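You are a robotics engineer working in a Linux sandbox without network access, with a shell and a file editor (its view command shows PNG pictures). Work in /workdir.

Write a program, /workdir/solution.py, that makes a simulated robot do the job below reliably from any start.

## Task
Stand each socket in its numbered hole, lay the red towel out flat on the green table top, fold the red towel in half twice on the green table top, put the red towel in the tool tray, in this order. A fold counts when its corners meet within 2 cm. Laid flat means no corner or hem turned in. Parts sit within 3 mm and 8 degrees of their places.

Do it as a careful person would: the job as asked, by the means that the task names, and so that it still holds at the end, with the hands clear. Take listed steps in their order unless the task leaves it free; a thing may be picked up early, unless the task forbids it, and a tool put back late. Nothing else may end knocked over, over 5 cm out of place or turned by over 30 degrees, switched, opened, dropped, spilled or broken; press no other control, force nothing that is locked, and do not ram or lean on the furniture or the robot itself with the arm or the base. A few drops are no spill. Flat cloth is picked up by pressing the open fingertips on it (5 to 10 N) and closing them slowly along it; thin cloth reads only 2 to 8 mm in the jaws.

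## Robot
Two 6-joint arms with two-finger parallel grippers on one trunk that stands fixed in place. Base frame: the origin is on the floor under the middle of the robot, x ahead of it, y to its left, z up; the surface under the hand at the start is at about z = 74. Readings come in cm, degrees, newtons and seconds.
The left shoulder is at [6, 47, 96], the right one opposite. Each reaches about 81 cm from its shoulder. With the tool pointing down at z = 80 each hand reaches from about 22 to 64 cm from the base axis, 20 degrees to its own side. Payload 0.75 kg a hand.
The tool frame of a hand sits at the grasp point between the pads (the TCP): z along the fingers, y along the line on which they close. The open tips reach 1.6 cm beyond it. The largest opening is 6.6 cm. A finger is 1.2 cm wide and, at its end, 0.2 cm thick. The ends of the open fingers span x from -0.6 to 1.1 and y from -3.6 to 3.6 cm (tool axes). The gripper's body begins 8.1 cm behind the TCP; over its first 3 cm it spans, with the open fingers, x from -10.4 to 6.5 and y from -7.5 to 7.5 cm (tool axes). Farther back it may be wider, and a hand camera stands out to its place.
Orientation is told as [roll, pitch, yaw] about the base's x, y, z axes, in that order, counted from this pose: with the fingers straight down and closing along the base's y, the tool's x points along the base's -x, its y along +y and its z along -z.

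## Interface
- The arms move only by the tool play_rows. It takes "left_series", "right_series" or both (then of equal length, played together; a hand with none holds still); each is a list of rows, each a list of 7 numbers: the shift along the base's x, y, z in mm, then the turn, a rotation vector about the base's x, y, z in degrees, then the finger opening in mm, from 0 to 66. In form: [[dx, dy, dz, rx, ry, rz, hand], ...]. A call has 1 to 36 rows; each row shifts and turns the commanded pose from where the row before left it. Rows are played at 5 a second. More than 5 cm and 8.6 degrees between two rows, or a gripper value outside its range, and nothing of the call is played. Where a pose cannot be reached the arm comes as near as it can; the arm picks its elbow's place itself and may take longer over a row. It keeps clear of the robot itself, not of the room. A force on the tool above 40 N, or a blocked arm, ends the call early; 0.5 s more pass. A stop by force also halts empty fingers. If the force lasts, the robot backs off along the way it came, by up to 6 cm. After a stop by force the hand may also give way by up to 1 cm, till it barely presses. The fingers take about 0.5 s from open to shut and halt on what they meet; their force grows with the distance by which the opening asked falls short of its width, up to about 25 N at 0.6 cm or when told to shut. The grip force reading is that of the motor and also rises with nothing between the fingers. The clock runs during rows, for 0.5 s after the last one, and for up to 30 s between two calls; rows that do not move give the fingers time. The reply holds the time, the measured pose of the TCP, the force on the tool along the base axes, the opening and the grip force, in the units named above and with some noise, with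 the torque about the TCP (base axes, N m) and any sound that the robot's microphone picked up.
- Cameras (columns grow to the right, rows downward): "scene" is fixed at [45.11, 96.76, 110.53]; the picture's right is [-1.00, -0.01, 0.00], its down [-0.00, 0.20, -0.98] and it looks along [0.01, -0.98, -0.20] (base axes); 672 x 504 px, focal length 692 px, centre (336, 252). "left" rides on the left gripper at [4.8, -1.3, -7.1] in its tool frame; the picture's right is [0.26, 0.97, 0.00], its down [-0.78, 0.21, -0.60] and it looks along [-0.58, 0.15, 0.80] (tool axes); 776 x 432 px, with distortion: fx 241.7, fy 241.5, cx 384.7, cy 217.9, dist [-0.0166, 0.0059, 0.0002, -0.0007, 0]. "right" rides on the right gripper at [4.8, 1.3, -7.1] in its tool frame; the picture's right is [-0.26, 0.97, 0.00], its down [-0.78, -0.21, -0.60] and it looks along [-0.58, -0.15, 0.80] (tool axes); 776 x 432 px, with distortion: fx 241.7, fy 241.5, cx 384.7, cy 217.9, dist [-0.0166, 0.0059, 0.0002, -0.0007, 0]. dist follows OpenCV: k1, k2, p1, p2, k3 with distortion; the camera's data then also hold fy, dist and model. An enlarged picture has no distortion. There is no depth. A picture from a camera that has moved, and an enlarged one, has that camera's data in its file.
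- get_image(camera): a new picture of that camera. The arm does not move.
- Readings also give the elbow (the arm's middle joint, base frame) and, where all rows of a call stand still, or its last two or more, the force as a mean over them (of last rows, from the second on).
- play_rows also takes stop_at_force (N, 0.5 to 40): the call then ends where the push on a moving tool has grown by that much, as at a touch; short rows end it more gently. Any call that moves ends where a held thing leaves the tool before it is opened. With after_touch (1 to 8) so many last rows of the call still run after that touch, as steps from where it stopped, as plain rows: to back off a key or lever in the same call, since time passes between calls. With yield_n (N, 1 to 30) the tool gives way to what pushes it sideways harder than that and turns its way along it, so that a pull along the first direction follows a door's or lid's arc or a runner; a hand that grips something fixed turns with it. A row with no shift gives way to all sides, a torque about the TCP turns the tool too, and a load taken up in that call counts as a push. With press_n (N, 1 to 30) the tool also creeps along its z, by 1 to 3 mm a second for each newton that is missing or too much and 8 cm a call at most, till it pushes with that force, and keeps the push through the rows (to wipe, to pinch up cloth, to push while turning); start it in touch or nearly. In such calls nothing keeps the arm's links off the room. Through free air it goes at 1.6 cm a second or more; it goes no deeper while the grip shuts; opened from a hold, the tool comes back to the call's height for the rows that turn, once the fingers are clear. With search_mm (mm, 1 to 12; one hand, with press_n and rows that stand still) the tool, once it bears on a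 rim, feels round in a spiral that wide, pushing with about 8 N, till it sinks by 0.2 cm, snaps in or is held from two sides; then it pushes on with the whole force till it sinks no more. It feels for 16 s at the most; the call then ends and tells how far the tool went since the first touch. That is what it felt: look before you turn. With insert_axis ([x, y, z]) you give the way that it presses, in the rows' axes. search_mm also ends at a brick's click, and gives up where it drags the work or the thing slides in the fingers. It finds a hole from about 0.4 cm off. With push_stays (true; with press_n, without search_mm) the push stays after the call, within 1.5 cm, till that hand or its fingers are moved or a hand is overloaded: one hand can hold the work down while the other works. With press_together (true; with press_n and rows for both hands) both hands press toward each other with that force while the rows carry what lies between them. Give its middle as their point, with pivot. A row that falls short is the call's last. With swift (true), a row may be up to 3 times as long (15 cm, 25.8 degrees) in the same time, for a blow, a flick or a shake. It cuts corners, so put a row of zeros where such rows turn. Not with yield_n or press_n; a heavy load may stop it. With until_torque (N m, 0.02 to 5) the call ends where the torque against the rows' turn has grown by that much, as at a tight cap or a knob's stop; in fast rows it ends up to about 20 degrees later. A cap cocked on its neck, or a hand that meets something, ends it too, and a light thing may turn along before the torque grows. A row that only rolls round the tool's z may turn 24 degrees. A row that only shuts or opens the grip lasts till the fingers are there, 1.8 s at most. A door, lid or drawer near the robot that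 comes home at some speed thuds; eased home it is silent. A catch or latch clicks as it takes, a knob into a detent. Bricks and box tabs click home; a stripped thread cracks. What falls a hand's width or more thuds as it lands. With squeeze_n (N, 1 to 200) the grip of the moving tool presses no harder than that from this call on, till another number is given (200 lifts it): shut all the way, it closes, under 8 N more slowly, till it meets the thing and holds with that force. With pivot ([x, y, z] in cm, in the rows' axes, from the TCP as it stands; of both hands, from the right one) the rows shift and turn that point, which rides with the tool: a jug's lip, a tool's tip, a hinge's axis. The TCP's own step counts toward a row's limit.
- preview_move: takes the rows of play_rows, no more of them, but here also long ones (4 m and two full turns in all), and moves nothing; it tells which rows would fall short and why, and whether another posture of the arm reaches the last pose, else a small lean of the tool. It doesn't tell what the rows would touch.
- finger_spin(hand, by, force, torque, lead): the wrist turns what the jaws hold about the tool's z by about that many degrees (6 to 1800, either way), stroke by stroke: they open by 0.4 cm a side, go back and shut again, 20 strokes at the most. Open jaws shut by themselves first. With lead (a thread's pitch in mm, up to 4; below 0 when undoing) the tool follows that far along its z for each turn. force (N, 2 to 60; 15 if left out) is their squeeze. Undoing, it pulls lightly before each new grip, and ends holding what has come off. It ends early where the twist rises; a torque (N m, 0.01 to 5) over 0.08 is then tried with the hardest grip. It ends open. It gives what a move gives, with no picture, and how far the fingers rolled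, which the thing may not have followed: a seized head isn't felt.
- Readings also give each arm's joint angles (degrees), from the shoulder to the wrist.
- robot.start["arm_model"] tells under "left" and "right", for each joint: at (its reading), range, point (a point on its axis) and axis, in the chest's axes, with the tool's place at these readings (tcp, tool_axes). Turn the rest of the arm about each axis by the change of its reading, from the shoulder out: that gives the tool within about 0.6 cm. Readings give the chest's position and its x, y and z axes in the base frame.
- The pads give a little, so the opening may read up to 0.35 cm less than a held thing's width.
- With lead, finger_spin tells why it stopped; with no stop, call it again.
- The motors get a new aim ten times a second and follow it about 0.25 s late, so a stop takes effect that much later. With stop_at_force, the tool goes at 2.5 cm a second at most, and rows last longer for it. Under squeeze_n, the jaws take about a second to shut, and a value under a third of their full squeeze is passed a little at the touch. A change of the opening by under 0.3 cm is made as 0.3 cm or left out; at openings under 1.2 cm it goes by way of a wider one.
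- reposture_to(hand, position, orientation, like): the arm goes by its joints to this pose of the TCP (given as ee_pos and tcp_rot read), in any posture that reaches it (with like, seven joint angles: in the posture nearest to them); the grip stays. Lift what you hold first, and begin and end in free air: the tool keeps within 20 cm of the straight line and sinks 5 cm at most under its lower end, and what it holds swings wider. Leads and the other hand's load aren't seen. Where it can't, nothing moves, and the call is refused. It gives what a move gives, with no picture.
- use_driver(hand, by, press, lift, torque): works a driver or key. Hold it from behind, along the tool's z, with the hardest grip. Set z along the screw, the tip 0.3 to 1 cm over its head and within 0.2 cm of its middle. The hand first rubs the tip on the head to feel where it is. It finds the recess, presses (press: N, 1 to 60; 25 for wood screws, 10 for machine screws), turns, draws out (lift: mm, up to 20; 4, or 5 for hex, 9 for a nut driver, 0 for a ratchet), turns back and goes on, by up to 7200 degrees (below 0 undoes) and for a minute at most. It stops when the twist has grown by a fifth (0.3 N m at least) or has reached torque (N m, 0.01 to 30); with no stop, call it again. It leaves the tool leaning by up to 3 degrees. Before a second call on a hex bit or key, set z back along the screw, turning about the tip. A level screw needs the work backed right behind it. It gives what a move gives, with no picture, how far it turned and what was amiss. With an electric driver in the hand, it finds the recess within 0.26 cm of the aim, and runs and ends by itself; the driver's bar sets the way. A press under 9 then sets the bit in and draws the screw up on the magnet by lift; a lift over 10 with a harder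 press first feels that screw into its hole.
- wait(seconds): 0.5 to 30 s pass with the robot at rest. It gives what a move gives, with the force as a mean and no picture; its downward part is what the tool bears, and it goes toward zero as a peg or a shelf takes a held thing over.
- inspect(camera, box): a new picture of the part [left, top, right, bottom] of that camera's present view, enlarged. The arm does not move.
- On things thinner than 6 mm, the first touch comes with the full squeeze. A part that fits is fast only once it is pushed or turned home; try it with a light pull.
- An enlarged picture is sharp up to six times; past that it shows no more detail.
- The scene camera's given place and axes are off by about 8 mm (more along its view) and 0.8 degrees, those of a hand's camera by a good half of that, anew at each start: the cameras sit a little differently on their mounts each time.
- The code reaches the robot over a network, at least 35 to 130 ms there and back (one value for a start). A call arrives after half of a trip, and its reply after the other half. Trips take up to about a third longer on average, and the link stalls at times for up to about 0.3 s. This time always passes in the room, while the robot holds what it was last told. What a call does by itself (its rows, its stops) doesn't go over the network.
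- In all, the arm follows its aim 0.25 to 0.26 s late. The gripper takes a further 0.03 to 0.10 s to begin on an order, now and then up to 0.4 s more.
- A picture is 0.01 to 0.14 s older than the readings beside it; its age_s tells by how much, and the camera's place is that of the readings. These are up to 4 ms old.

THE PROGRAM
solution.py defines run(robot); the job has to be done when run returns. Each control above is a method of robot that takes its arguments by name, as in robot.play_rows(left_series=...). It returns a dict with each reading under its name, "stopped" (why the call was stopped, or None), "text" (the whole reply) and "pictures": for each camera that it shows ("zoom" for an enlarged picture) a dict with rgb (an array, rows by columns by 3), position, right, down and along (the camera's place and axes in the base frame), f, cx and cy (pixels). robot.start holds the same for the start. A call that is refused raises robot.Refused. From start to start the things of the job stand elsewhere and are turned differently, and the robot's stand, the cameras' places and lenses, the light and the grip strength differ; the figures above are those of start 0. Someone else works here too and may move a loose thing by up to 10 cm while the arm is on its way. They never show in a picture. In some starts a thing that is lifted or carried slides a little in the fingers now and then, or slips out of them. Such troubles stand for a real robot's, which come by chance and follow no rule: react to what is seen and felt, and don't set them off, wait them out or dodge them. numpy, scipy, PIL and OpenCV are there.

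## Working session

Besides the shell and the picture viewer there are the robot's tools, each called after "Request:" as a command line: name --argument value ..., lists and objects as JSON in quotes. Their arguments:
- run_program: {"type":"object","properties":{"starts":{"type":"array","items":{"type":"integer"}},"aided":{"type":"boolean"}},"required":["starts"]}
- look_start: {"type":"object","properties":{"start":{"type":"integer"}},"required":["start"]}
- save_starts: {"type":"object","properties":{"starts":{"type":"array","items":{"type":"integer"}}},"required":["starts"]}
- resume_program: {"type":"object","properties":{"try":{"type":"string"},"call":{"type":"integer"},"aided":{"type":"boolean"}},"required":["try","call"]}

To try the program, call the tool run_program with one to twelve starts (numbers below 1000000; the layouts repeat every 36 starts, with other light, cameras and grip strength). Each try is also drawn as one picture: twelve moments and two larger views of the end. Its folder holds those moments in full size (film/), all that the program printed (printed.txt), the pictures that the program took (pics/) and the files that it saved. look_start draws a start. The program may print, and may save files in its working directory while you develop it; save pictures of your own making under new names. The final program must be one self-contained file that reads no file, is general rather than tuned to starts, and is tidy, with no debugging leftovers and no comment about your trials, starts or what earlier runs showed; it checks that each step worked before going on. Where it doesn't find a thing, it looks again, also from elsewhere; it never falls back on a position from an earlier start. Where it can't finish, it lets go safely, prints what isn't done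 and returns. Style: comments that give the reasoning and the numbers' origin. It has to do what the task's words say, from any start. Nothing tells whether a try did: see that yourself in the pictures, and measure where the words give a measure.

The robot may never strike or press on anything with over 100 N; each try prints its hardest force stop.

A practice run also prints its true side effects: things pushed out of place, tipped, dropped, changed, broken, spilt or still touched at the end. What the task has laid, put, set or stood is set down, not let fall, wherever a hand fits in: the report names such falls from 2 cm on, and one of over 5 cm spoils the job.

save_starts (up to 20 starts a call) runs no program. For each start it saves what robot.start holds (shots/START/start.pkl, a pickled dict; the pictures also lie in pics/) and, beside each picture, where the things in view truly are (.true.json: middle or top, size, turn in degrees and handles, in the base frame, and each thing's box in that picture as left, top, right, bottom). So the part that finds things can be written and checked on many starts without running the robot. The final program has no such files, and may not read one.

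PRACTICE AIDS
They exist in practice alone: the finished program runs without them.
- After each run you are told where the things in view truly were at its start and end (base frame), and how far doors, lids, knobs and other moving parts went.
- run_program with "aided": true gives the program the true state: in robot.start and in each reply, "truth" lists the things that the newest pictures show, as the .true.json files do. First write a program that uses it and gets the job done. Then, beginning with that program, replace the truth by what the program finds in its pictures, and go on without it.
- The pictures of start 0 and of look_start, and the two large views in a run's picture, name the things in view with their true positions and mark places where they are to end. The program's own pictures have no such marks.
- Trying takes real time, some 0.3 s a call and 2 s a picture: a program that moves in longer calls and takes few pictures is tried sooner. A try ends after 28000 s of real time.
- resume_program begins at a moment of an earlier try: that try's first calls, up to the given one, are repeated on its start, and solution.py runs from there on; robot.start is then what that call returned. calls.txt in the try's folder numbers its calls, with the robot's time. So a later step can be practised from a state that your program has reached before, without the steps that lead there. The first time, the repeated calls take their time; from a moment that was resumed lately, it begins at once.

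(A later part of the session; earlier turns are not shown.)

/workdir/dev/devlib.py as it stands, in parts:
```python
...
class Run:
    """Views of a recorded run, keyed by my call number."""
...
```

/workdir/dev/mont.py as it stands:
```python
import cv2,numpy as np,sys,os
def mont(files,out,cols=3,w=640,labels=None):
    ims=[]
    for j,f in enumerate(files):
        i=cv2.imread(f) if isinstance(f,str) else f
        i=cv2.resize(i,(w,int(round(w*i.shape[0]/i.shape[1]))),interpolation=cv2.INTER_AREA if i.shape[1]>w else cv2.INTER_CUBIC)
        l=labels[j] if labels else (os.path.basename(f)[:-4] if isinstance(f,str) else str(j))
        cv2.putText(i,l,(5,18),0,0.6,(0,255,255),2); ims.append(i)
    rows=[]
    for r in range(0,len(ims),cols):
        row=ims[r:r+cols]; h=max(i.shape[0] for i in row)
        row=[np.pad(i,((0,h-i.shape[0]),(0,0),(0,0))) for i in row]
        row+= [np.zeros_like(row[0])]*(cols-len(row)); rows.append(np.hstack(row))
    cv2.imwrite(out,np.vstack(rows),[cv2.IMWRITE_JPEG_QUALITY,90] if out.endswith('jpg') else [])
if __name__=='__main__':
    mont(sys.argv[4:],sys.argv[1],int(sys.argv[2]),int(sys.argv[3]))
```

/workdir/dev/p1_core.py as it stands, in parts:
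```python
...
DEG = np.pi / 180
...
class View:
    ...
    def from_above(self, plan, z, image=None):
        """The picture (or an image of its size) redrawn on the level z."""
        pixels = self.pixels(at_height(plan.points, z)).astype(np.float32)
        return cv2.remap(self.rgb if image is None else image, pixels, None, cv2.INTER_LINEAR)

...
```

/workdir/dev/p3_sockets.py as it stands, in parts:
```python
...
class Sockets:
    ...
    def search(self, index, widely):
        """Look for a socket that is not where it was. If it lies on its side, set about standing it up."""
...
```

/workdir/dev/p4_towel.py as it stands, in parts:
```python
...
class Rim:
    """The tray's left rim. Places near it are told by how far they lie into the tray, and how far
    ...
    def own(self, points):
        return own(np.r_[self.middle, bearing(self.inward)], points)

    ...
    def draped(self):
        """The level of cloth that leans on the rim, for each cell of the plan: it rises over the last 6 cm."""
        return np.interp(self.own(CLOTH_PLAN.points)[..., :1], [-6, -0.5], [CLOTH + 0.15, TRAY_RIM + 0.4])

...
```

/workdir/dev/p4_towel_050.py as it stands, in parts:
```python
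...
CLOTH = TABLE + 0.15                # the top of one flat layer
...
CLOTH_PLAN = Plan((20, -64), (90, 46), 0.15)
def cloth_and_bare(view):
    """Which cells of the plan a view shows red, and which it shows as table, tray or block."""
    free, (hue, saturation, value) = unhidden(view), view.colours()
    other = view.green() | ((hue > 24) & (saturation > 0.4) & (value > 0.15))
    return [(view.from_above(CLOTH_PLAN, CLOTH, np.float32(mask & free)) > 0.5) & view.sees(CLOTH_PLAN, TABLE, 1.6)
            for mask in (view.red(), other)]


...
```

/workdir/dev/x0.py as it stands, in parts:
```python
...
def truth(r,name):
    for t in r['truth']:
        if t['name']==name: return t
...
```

```bash
cd /workdir/dev; cat t_pic.py; for s in 156 160 161 163 175 179 180 159; do echo -n "056_$s:$(grep '\] top ' ../runs/056_start$s/notes.txt | head -1 | sed 's/\[c\([0-9]*\) .*/\1/') "; done > /tmp/tops; cat /tmp/tops; python3 t_pic.py 3 520 $(cat /tmp/tops) 056_163:393; for s in 156 160 161 163 175 179 180 159; do grep -m1 '\] under ' ../runs/056_start$s/notes.txt | cut -c1-150;  grep -m1 'RIM over' ../runs/056_start$s/notes.txt; grep -m1 '\] laid ' ../runs/056_start$s/notes.txt | cut -c1-150; grep -m1 '\] top ' ../runs/056_start$s/notes.txt | cut -c1-150; done
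```

```text
# usage: t_pic.py COLS W run:call[,call] ...  raw pictures at these get_image calls (or ranges a-b); env CROP=l,t,r,b
from t_out import *
ims=[];lab=[]; cols=int(sys.argv[1]); W=int(sys.argv[2])
for a in sys.argv[3:]:
    n,cs=a.split(':'); n=n.replace('_','_start'); r=Run(n); sel=[]
    for c in cs.split(','):
        if '-' in c: lo,hi=map(int,c.split('-')); sel+=[k for k in r.files if lo<=k<=hi]
        else: sel.append(next(k for k in r.files if k>=int(c)))
    for c in sel:
        im=cv2.imread(r.files[c])
        if os.environ.get('CROP'): l,t,rr,b=map(int,os.environ['CROP'].split(',')); im=im[t:b,l:rr]
        elif im.shape[1]!=776: im=cv2.resize(im[100:100+374],(776,432))
        ims.append(im.copy()); lab.append('%s c%d %s'%(n.replace('start',''),c,r.log[c][1]['camera']))
mont(ims,'/workdir/v/a.jpg',cols,W,lab)
056_156:309 056_160:364 056_161:293 056_163:399 056_175:445 056_179:276 056_180:374 056_159:278 [c303 t464 w1411] under 78.10 [[41.0, 3.7, 74.1], [40.6, 3.2, 74.8], [37.4, -34.6, 77.8], [38.0, -34.8, 76.9]] 0.50
[c298 t456 w1396] RIM over 2.50 aside -0.53
[c307 t481 w1494] laid 78.50 [[37.0, -35.1, 76.6], [36.5, -34.1, 76.3], [39.0, 2.3, 77.7], [39.2, 1.2, 77.2]] 0.47
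[c309 t484 w1517] top 90.80 [[37.0, -35.1, 76.6], [36.5, -34.1, 76.3], [38.2, -16.5, 90.7], [38.9, -18.7, 89.7]] 0.29
[c358 t569 w1952] under 78.00 [[31.4, -35.5, 77.3], [32.0, -35.8, 76.9], [32.8, 2.2, 74.1], [32.4, 2.2, 74.2]] 0.50
[c353 t561 w1933] RIM over 2.50 aside 0.16
[c362 t586 w2032] laid 77.90 [[31.6, 1.1, 76.6], [32.0, 0.2, 76.0], [32.9, -37.2, 75.0], [31.5, -36.5, 75.4]] 0.49
[c364 t589 w2050] top 90.80 [[31.6, -17.5, 90.1], [32.4, -18.9, 89.5], [32.9, -37.0, 75.2], [31.5, -36.2, 75.5]] 0.30
[c287 t443 w1395] under 78.10 [[34.9, 2.1, 74.1], [34.3, 2.1, 74.3], [33.2, -35.8, 77.4], [33.7, -36.0, 76.6]] 0.49
[c282 t434 w1373] RIM over 2.33 aside -0.49
[c291 t459 w1485] laid 77.90 [[33.4, -36.0, 77.1], [33.1, -35.8, 76.8], [33.6, 1.4, 77.0], [34.0, 0.6, 75.9]] 0.48
[c293 t463 w1509] top 90.90 [[33.4, -35.7, 77.1], [33.1, -35.6, 76.7], [33.5, -18.7, 90.7], [34.1, -19.4, 90.1]] 0.30
[c393 t595 w1953] under 77.80 [[33.8, 1.7, 74.1], [33.4, 1.9, 74.5], [32.4, -35.9, 76.9], [33.1, -36.7, 76.6]] 0.49
[c388 t586 w1936] RIM over 2.29 aside -0.10
[c397 t611 w2020] laid 78.70 [[31.5, -36.1, 76.8], [31.7, -36.1, 76.4], [32.6, 1.4, 76.6], [33.2, 0.4, 77.3]] 0.48
[c399 t615 w2038] top 90.70 [[31.5, -35.1, 77.0], [31.6, -35.2, 76.8], [32.7, -18.5, 90.4], [33.5, -19.0, 90.4]] 0.30
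[c439 t680 w2217] under 78.80 [[37.7, -33.1, 77.1], [38.0, -34.2, 76.2], [43.7, 3.9, 74.1], [43.4, 3.6, 74.1]] 0.49
[c434 t671 w2204] RIM over 2.52 aside -0.12
[c443 t695 w2263] laid 77.50 [[41.6, 2.5, 76.2], [42.5, 2.1, 76.9], [36.7, -33.3, 77.0], [37.3, -33.9, 77.0]] 0.47
[c445 t699 w2277] top 90.10 [[39.8, -17.3, 89.1], [41.6, -19.7, 88.8], [36.7, -33.4, 76.9], [37.3, -33.9, 76.8]] 0.30
[c270 t389 w1170] under 78.10 [[35.7, -35.7, 77.9], [36.1, -36.1, 77.7], [36.7, 1.6, 74.1], [36.2, 1.4, 74.4]] 0.49
[c265 t381 w1152] RIM over 2.53 aside -0.22
[c274 t405 w1274] laid 78.60 [[35.1, 0.5, 75.8], [35.4, 0.0, 76.0], [39.6, -38.0, 76.0], [37.6, -36.2, 76.3]] 0.48
[c276 t409 w1300] top 90.70 [[36.1, -20.0, 89.2], [36.6, -20.7, 89.5], [39.5, -37.9, 76.2], [37.5, -36.1, 76.3]] 0.30
[c368 t551 w1873] under 78.40 [[40.5, -36.9, 78.0], [41.1, -36.9, 77.9], [42.7, 0.8, 74.5], [42.1, 0.4, 74.8]] 0.49
[c363 t543 w1856] RIM over 2.29 aside -0.24
[c372 t567 w1956] laid 77.20 [[42.1, 1.3, 75.2], [42.0, -0.4, 75.7], [44.2, -36.9, 77.0], [44.0, -36.7, 76.8]] 0.47
[c374 t571 w1979] top 90.60 [[40.8, -20.6, 89.4], [41.8, -21.7, 89.8], [44.2, -36.9, 76.9], [44.0, -36.7, 76.8]] 0.29
[c272 t425 w1548] under 78.60 [[35.3, -32.2, 78.1], [35.8, -34.3, 77.6], [38.1, 3.9, 74.3], [38.2, 3.7, 74.4]] 0.49
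[c267 t417 w1528] RIM over 2.56 aside 0.10
[c276 t441 w1642] laid 78.50 [[37.1, 2.5, 77.0], [42.4, -1.0, 78.5], [36.2, -35.1, 74.7], [33.2, -34.0, 76.2]] 0.48
[c278 t445 w1666] top 90.40 [[37.8, -19.6, 89.2], [41.8, -20.4, 86.1], [36.2, -35.1, 74.8], [33.1, -33.9, 76.3]] 0.32
```

View /workdir/v/a.jpg

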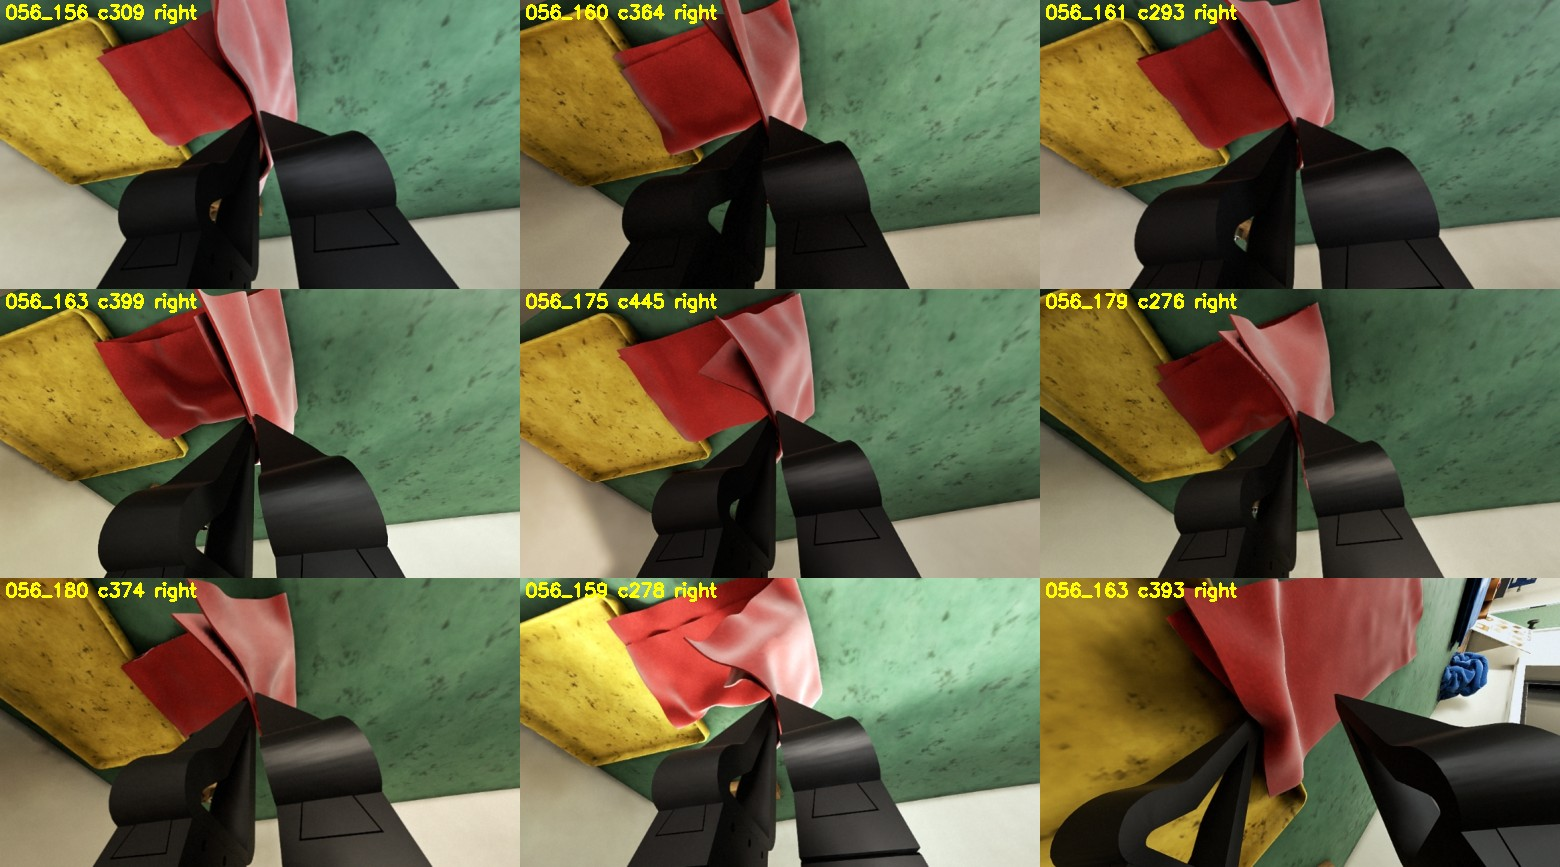

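```bash
cd /workdir/dev; cat > t_top.py <<'E'
from t_out import *
import re
np.set_printoptions(precision=1, suppress=True, linewidth=200)
for s,c in ((156,309),(160,364),(161,293),(163,399),(175,445),(179,276),(180,374),(159,278)):
    r=Run('056_start%d'%s); v=r.V[c]; T=r.truth[c]; tr=T['tool tray']; rim=Rim(np.array([*tr['centre'][:2],tr['yaw']*DEG]))
    red,bare=cloth_and_bare(v,rim.draped()*0+CLOTH)
    lev=rim.draped(); m=v.from_above(CLOTH_PLAN,lev,np.float32(v.red()))>0.5
    P=rim.own(CLOTH_PLAN.points); m&=(P[...,0]>-4)&(P[...,0]<9)&(np.abs(P[...,1])<14)
    n,lab=cv2.connectedComponents(np.uint8(m)); m=lab==1+np.bincount(lab[lab>0]-1).argmax()
    p=P[m]; band=p[(p[:,0]>-3)&(p[:,0]<-0.5)]; lo,hi=np.percentile(band[:,1],[1,99]); mid=(lo+hi)/2
    ends=[p[np.abs(p[:,1]-a)<1,0].max() for a in (lo+2,mid,hi-2)]
    C=np.array(T['red towel']['own_corners']); low=C[:,2]<80
    last=r.truth[c+10]; F=rim.own(np.array(last['red towel']['own_corners'])[:,:2])
    txt=open(r.d+'/notes.txt').read(); arc=re.search(r'ARC \[(.*?)\]',txt).group(1); 
    print(s,'sides %.1f %.1f'%(lo,hi),'ends',np.array(ends),'| true',rim.own(C[low,:2]).ravel(),C[low,2],'| final low',F[low].ravel(),'up',F[~low].ravel(),'tip',arc, re.search(r'RIM over (\S+)',txt).group(1), re.search(r'TAKEN \[(.*?)\]',txt).group(1))
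E
python3 t_top.py; sed -n 200,235p p4_towel_050.py; sed -n 252,279p p4_towel_050.py; grep -n "BITE\|bite" p4_towel_050.py | sed -n 1,6p; sed -n 793,810p p4_towel_050.py
```

```text
156 sides -8.1 6.0 ends [3.  3.  3.1] | true [ 2.7 -7.7  1.7 -8.3] [76.6 76.3] | final low [ 2.6 -7.6  1.6 -8.2] up [ 3.2 -7.1  2.6 -6.8] tip  1.11 -0.56 2.50  0.34 -0.37
160 sides -7.1 7.3 ends [1.8 2.2 4. ] | true [ 3.1 -5.5  2.4 -6.9] [75.2 75.5] | final low [ 3.5 -5.5  2.8 -6.7] up [ 2.6 -7.2  2.2 -6.6] tip 1.16 0.19 2.50 0.33 0.02
161 sides -6.5 7.8 ends [1.6 1.2 1.3] | true [ 1.7 -7.1  1.6 -7.4] [77.1 76.7] | final low [ 2.1 -7.1  1.7 -7.3] up [ 2.7 -7.3  2.7 -6.7] tip  1.53 -0.52 2.33  0.52 -0.44
163 sides -7.9 5.9 ends [2.  2.5 2.4] | true [ 0.6 -8.   0.7 -7.9] [77.  76.8] | final low [ 1.  -8.1  1.  -8. ] up [ 2.6 -6.9  2.8 -6.2] tip  1.55 -0.13 2.29  0.5 -0. 
175 sides -6.8 7.6 ends [1.2 1.4 1.2] | true [ 1.6 -7.8  2.  -7.1] [76.9 76.8] | final low [ 1.9 -7.5  2.3 -6.9] up [ 1.4 -6.6  2.3 -6.2] tip 1.24 0.06 2.52  0.37 -0.08
179 sides -6.2 8.0 ends [3.3 3.3 3.6] | true [ 3.1 -3.8  1.4 -5.8] [76.2 76.3] | final low [ 3.  -3.8  1.5 -5.8] up [ 1.7 -7.7  2.  -7.4] tip  1.46 -0.32 2.53  0.71 -0.18
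180 sides -3.7 9.9 ends [ 1.6  0.8 -0.1] | true [ 1.4 -3.5  1.2 -3.8] [76.9 76.8] | final low [ 1.  -3.6  0.8 -3.8] up [ 2.1 -7.3  2.6 -6.8] tip  1.88 -0.15 2.29  0.76 -0.34
159 sides -9.1 5.5 ends [1.7 2.9 3.8] | true [ 2.8 -5.6  1.7 -8.7] [74.8 76.3] | final low [ 3.4 -5.7  2.7 -8.4] up [ 2.2 -6.7  0.1 -2. ] tip 1.48 0.16 2.56 0.57 0.25
    as the jaws close: the finger toward the towel's bulk then stands still. roll lowers the other one."""

    def __init__(self, arm, place, heading, tilt, width, gather, roll=0.0, cost=0.0):
        self.arm, self.place, self.heading, self.tilt = arm, place, heading, tilt
        self.width, self.gather, self.roll, self.cost = width, gather, roll, cost

    def way(self):
        """The way in space that the hand goes as the jaws close, with the lower fingertip on the table."""
        return at_height(self.gather, -np.sin(self.roll) * self.width / 2)

    def pose(self, height, gathered=0.0):
        """The pose with the lower fingertip at this height."""
        axes = turn(self.roll * np.cross(at_height(unit(self.gather), 0), UP)) @ hand_axes(self.heading, self.tilt)
        return tipped(at_height(self.place, TABLE + height - self.way()[2]) + gathered * self.way(), axes)

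    def margin(self):
        return min(self.arm.margin(self.pose(*at)) for at in ((-1.8, 0), (-1.8, 1), (4, 1)))

    def holding_at(self, place, height, spin=0.0):
        return reaching(self.arm, at_height(place, TABLE + height), self.heading + spin, self.tilt)

    def turned(self, spin):
        return Grip(self.arm, self.place, self.heading + spin, self.tilt, self.width, about_z(spin)[:2, :2] @ self.gather)

    def undoing(self, place):
        """The grip that undoes this one at a place. It starts a little toward the bulk, which lays
        the corner outward, and is tilted, or else swung, as little as the reach needs."""
        radial, grips = self.arm.radial(place), []
        for share, tilt in itertools.product(np.linspace(1, 0, 9), sorted(np.arange(0, 36, 5) * DEG, key=lambda t: abs(t - self.tilt))):
            heading = radial + share * wrap(self.heading - radial)
            grips.append(Grip(self.arm, place + 0.6 * self.gather, heading, tilt, self.width, -1.9 * self.gather))
            if grips[-1].margin() > 0:
                return grips[-1]
        return max(grips, key=Grip.margin)


    def grips_at(self, arm, place, across, width, gather=0.0, roll=0.0, cost=0.0, least_tilt=0.0):
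        """The grips that an arm can take at a place, closing along the angle across; the best come first."""
        found = []
        for side in (-1, 1):
            swing = wrap(across + side * np.pi / 2 - arm.radial(place))
            for tilt in np.arange(least_tilt, 36 * DEG, 5 * DEG) if abs(swing) < 120 * DEG else ():
                grip = Grip(arm, place, arm.radial(place) + swing, tilt, width, gather * direction(across),
                            roll, cost + 0.5 * tilt + 0.2 * abs(swing))
                if grip.margin() > 0 and self.unobstructed(grip):
                    found.append(grip)
                    break
        return sorted(found, key=lambda grip: grip.cost)

    def corner_grips(self, arm, tip, least_tilt=0.0):
        """Grips with the outer finger just inside a corner, best closing along its diagonal: a ridge
        along a hem would tuck the whole hem in."""
        found = []
        for off in np.arange(-45, 46, 15) * DEG:
            across = bearing(tip.inward) + off
            place = tip.place + 1.7 * tip.inward + CORNER_PINCH / 2 * direction(across)
            found += self.grips_at(arm, place, across, CORNER_PINCH, CORNER_PINCH / 2, cost=2 * abs(off), least_tilt=least_tilt)
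        return sorted(found, key=lambda grip: grip.cost)

    def edge_grips(self, arm, edge, normal, width, roll, depth):
        """The best grip, if any, whose outer finger starts 0.7 off an edge and meets the other one depth inside it."""
        inset = width / 2 * np.cos(roll) - 0.7
        return self.grips_at(arm, edge - inset * normal, bearing(-normal), width, depth - inset, roll)[:1]

690:    def lift_hems(self, arm, facing, bite):
694:        grips = self.edge_grips(arm, edge, normal, *bite[:3])
695:        note('FOLD2' if arm is self.rig.left else 'STOW', bool(grips), edge, 'kind', bite[0], round(bite[1] / DEG), bite[3])  # dev
701:        if not self.pinch(grips, bite[3]):
706:    def fold_crosswise(self, bite):
711:        grip = self.lift_hems(arm, normal, bite)
    def fold_twice(self, slack):
        """Fold the flat towel twice; True if both folds have come out right."""
        self.look_at_tray()
        while self.outline.is_flat():
            self.count_round()
            self.fold_lengthwise()
            self.look(STRIP)
            meet('fold1')  # dev
        folded, bites = self.outline.is_strip(slack), itertools.cycle(TWO_HEMS)
        # A bite that has failed may have left the strip's end a little ruffled.
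        while folded and self.outline.is_strip(slack + 0.7):
            self.count_round()
            self.fold_crosswise(next(bites))
            self.look(self.outline.middle[1] - 5)
            meet('fold2')  # dev
        return folded and self.outline.is_quarter(slack)

    def put_away(self):
```

```bash
cd /workdir/runs; for d in 042_* 050_*; do awk -v d=$d '/\] FOLD2/{f=1; k=$NF" "$(NF-1); printf "%s kind %s | ", d, k} f&&/\] pinch/{printf "%s %s %s %s %s | ", $6,$7,$8,$9,$10} f&&/\] BAND/{printf "band %s jaw %s | ", $5,$6} f&&/\] BITE/{printf "held %s | ", $5} f&&/MEET fold2/{sub(/.*MEET fold2/,""); sub(/ z .*/,""); print; f=0}' $d/notes.txt; done | sed 's/  */ /g; s/_start/_/' | cut -c1-190
```

```text
042_132 kind -12.77] 37.48 | 0, 0, 0.44, 0.24, 33.3) | [[30.0, -12.6, 75.0], [30.5, -13.0, | held 2.05 | band 0.00 jaw 0.20 | a [-0.5 0.2] [-0.1 -1.2] b [-0.5 0.2] [-0.1 -1.2] max 1.20
042_133 kind -12.63] 37.33 | 0, 0, 0.62, 0.22, 32.9) | [[30.2, -12.3, 74.3], [30.6, -11.6, | held 1.65 | band 0.00 jaw 0.22 | a [-0.4 -0.7] [-0.6 -0.5] b [-0.2 -0.1] [-0.4 0.1] max 1.00
042_134 kind -12.78] 37.52 | 0, 0, 0.43, 0.13, 33.2) | [[30.6, -14.2, 74.2], [30.8, -13.7, | held 1.47 | band 1.00 jaw 0.13 | a [-0.2 -0.4] [ 0.5 -0.6] b [ 0.6 -39. ] [ 1.3 -39.2] max 39.62
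042_134 kind -10.38] 37.51 | 1, 0, 0.18, 0.16, 32.7) | [[30.3, -11.2, 74.2], [30.5, -10.7, | held 1.54 | band 1.00 jaw 0.16 | a [-0.2 -0.5] [ 0.5 -0.6] b [ 0.7 -39.1] [ 1.4 -39.2] max 39.72
042_134 kind -8.19] [37.42 | 1, 0, 0.45, 0.2, 33.5) | [[30.3, -8.7, 74.3], [30.5, -8.2, | held 2.90 | a [-0.2 -0.4] [ 0.5 -0.4] b [ 0.8 -39.2] [ 1.5 -39.2] max 39.62
042_135 kind -12.71] 38.04 | 0, 0, 1.22, 0.23, 28.4) | [[30.5, -11.6, 74.4], [30.8, -11.8, | held 1.71 | band 0.00 jaw 0.23 | a [-0.3 0.2] [-1. -1.] b [-0.1 0.1] [-0.8 -1.1] max 1.42
042_137 kind ] -12.8 | 0, 0, 0.62, 0.25, 30.1) | [[32.6, 26.0, 75.0], [31.7, 25.6, | held 1.57 | band 0.00 jaw 0.25 | a [0.6 0.9] [0.3 0.4] b [0.6 0. ] [ 0.3 -0.5] max 1.08
042_138 kind -12.64] 36.74 | 0, 0, 0.77, 0.24, 32.0) | [[30.4, -12.3, 74.3], [30.8, -12.3, | held 3.18 | a [-0.4 0. ] [ 0. -0.1] b [ 0.2 -38.9] [ 0.6 -39. ] max 39.00
042_138 kind -8.66] [37.12 | 0, 0, 0.42, 0.28, 32.3) | [[30.5, -8.2, 74.3], [30.9, -8.1, | held 1.87 | band 0.00 jaw 0.24 | a [-0.3 -0.1] [-0.7 -0.3] b [0.1 0.6] [-0.3 0.4] max 0.81
042_140 kind -12.8] 37.3 | 0, 0, 0.62, 0.39, 15.4) | [[31.6, 24.9, 74.6], [31.3, 24.6, | held 1.40 | band 0.00 jaw 0.20 | a [ 0.6 -0.1] [0.4 0.2] b [0.2 0.2] [0. 0.5] max 0.72
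042_141 kind -12.64] 36.3 | 0, 0, 0.93, 0.23, 21.8) | [[29.9, -13.3, 74.5], [30.7, -13.2, | held 1.30 | band 0.00 jaw 0.26 | a [-0.8 -0.1] [-0.7 -0.9] b [-0.9 0.8] [-0.8 0. ] max 1.60
042_142 kind ] -12.7 | 0, 0, 0.35, 0.16, 32.1) | [[30.3, -12.1, 74.1], [30.9, -12.7, | held 1.28 | band 1.00 jaw 0.16 | a [-0.5 0.5] [ 1.4 -0.3] b [ -1.2 -38.4] [ 0.7 -39.2] max 39.21
042_142 kind ] -10.2 | 0, 0, 0.16, 0.16, 31.8) | [[30.1, -9.5, 74.1], [30.7, -10.0, | held 1.78 | band 1.00 jaw 0.16 | a [-0.5 0.5] [ 2.9 -0.5] b [ -1.9 -38.2] [ 1.5 -39.2] max 39.23
042_142 kind -7.64] [37.61 | 1, 0, 0.66, 0.23, 30.8) | [[30.4, -7.0, 74.1], [30.9, -7.6, | held 3.26 | a [-0.5 0.5] [ 2.3 -0.2] b [ -1. -38.5] [ 1.8 -39.2] max 39.24
042_143 kind -12.58] 37.37 | 0, 0, 0.61, 0.23, 32.9) | [[30.6, -12.1, 74.3], [30.9, -12.0, | held 1.69 | band 0.00 jaw 0.21 | a [-0.3 -0.1] [-1.2 -1.1] b [-0.4 0.2] [-1.3 -0.8] max 1.84
050_144 kind 9.00 6 | 0, 0, 0.7, 0.22, 21.0) | [[34.9, -11.8, 74.3], [35.3, -11.6, | band -10 jaw 0.22 | held 3.30 | a [-0.4 -0.2] [-1. 0.1] b [ -1.6 -39.1] [ -2.2 -38.8] max 39.13
050_144 kind 4.00 10 | -1, 0, 0.74, 0.3, 21.0) | [[34.3, -8.3, 74.3], [34.7, -8.1, | band 4 jaw 0.26 | a [-0.5 -0.2] [-0.7 2. ] b [ -0.9 -38.7] [ -1.1 -36.5] max 38.71
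050_144 kind 8.00 12 | -1, 0, 0.3, 0.26, 15.1) | [[34.2, -6.6, 74.3], [34.6, -6.4, | band -14 jaw 0.26 | held 1.70 | a [-0.4 -0.2] [-1.2 -1.5] b [-0.4 0.5] [-1.2 -0.8] max 1.92
050_148 kind 9.00 6 | 0, 0, 0.65, 0.21, 27.8) | [[29.4, -11.7, 74.9], [29.9, -12.3, | band -12 jaw 0.21 | held 3.43 | a [-0.5 0.5] [-0.7 0. ] b [ -3.5 -38.8] [ -3.7 -39.3] max 39.47
050_148 kind 4.00 10 | -2, 0, 0.69, 0.24, 28.2) | [[28.6, -8.3, 74.9], [29.1, -8.8, | band -23 jaw 0.24 | held 3.25 | a [-0.5 0.6] [-0.9 0.1] b [ -3. -38.9] [ -3.4 -39.4] max 39.58
050_148 kind 8.00 12 | -2, 0, 0.16, 0.16, 28.1) | [[28.6, -3.7, 74.9], [29.0, -4.3, | band 4 jaw 0.16 | a [-0.4 0.6] [-1. 0.2] b [ -2.9 -38.7] [ -3.5 -39.1] max 39.38
050_148 kind 9.00 6 | -3, 0, 0.8, 0.24, 28.4) | [[28.7, -3.5, 74.9], [29.1, -4.1, | band -18 jaw 0.23 | held 3.14 | a [-0.5 0.5] [-0.1 0.6] b [ -3.4 -39.1] [ -3. -39.] max 39.71
050_148 kind 4.00 10 | -3, 0, 0.65, 0.24, 28.0) | [[28.6, 0.4, 74.9], [29.0, -0.2, | band -25 jaw 0.24 | held 3.42 | a [-0.5 0.6] [-0.3 0.3] b [ -2.7 -39.1] [ -2.5 -39.4] max 39.76
050_150 kind 9.00 6 | 0, 0, 0.26, 0.23, 28.8) | [[30.0, -11.9, 75.0], [30.3, -12.1, | band -11 jaw 0.23 | held 2.88 | a [-0.2 0.3] [-1. 0.1] b [ -0.8 -38.9] [ -1.6 -39.1] max 39.20
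050_150 kind 4.00 10 | 0, 0, 0.43, 0.23, 28.2) | [[29.5, -8.5, 75.0], [29.7, -8.7, | band -12 jaw 0.23 | held 3.26 | a [-0.2 0.2] [-0.4 0. ] b [ -1.3 -39. ] [ -1.5 -39.2] max 39.23
050_150 kind 8.00 12 | -1, 0, 0.26, 0.26, 29.0) | [[29.0, -4.7, 75.0], [29.3, -4.9, | band -12 jaw 0.26 | held 2.11 | a [-0.3 0.2] [-0.6 -0.3] b [-0.3 0.9] [-0.6 0.4] max 1.08
050_153 kind 9.00 6 | 0, 0, 0.21, 0.21, 32.9) | [[29.9, -11.9, 74.2], [30.4, -11.9, | band 27 jaw 0.21 | a [-0.5 0. ] [0.4 0.4] b [ -1.8 -39. ] [ -0.9 -38.6] max 39.04
050_153 kind 4.00 10 | 0, 0, 0.66, 0.24, 33.2) | [[29.7, -10.0, 74.2], [30.2, -10.0, | band -12 jaw 0.24 | held 1.15 | a [-0.4 0. ] [-0.5 -0.7] b [-2.7 1.7] [-2.8 1. ] max 3.35
050_154 kind 9.00 6 | 0, 0, 0.27, 0.26, 33.4) | [[29.9, -11.8, 74.2], [30.2, -11.8, | band -8 jaw 0.25 | held 3.38 | a [-0.3 0. ] [-0.7 -0.1] b [ -2.1 -39.1] [ -2.5 -39.2] max 39.30
050_154 kind 4.00 10 | -1, 0, 0.53, 0.25, 32.7) | [[29.4, -8.4, 74.2], [29.7, -8.4, | band -10 jaw 0.23 | held 3.00 | a [-0.3 0.1] [-0.2 -0.1] b [ -2.6 -39.1] [ -2.5 -39.3] max 39.38
050_154 kind 8.00 12 | -1, 0, 1.36, 0.23, 33.2) | [[28.9, -3.9, 74.2], [29.2, -3.9, | band -8 jaw 0.23 | held 1.63 | a [-0.3 0.1] [-1.3 -1.1] b [-1.4 0.6] [-2.4 -0.6] max 2.75
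050_155 kind 9.00 6 | 0, 0, 1.72, 0.21, 29.1) | [[29.3, -10.2, 74.3], [29.7, -9.9, | band -8 jaw 0.21 | held 3.22 | a [-0.4 -0.3] [-1.9 0. ] b [ -2.1 -39.1] [ -3.6 -38.8] max 39.30
050_155 kind 4.00 10 | -2, 0, 0.46, 0.25, 28.8) | [[28.9, -8.3, 74.3], [29.3, -8.0, | band -1 jaw 0.23 | held 2.98 | a [-0.4 -0.2] [-1.5 0. ] b [ -2.3 -39.1] [ -3.4 -38.9] max 39.28
050_155 kind 8.00 12 | -2, 0, 1.72, 0.23, 24.2) | [[28.5, -2.9, 74.3], [28.9, -2.8, | band -12 jaw 0.23 | held 1.67 | a [-0.4 -0.1] [ 1.7 -1.4] b [-4.8 -2.7] [-2.7 -4. ] max 5.51
```

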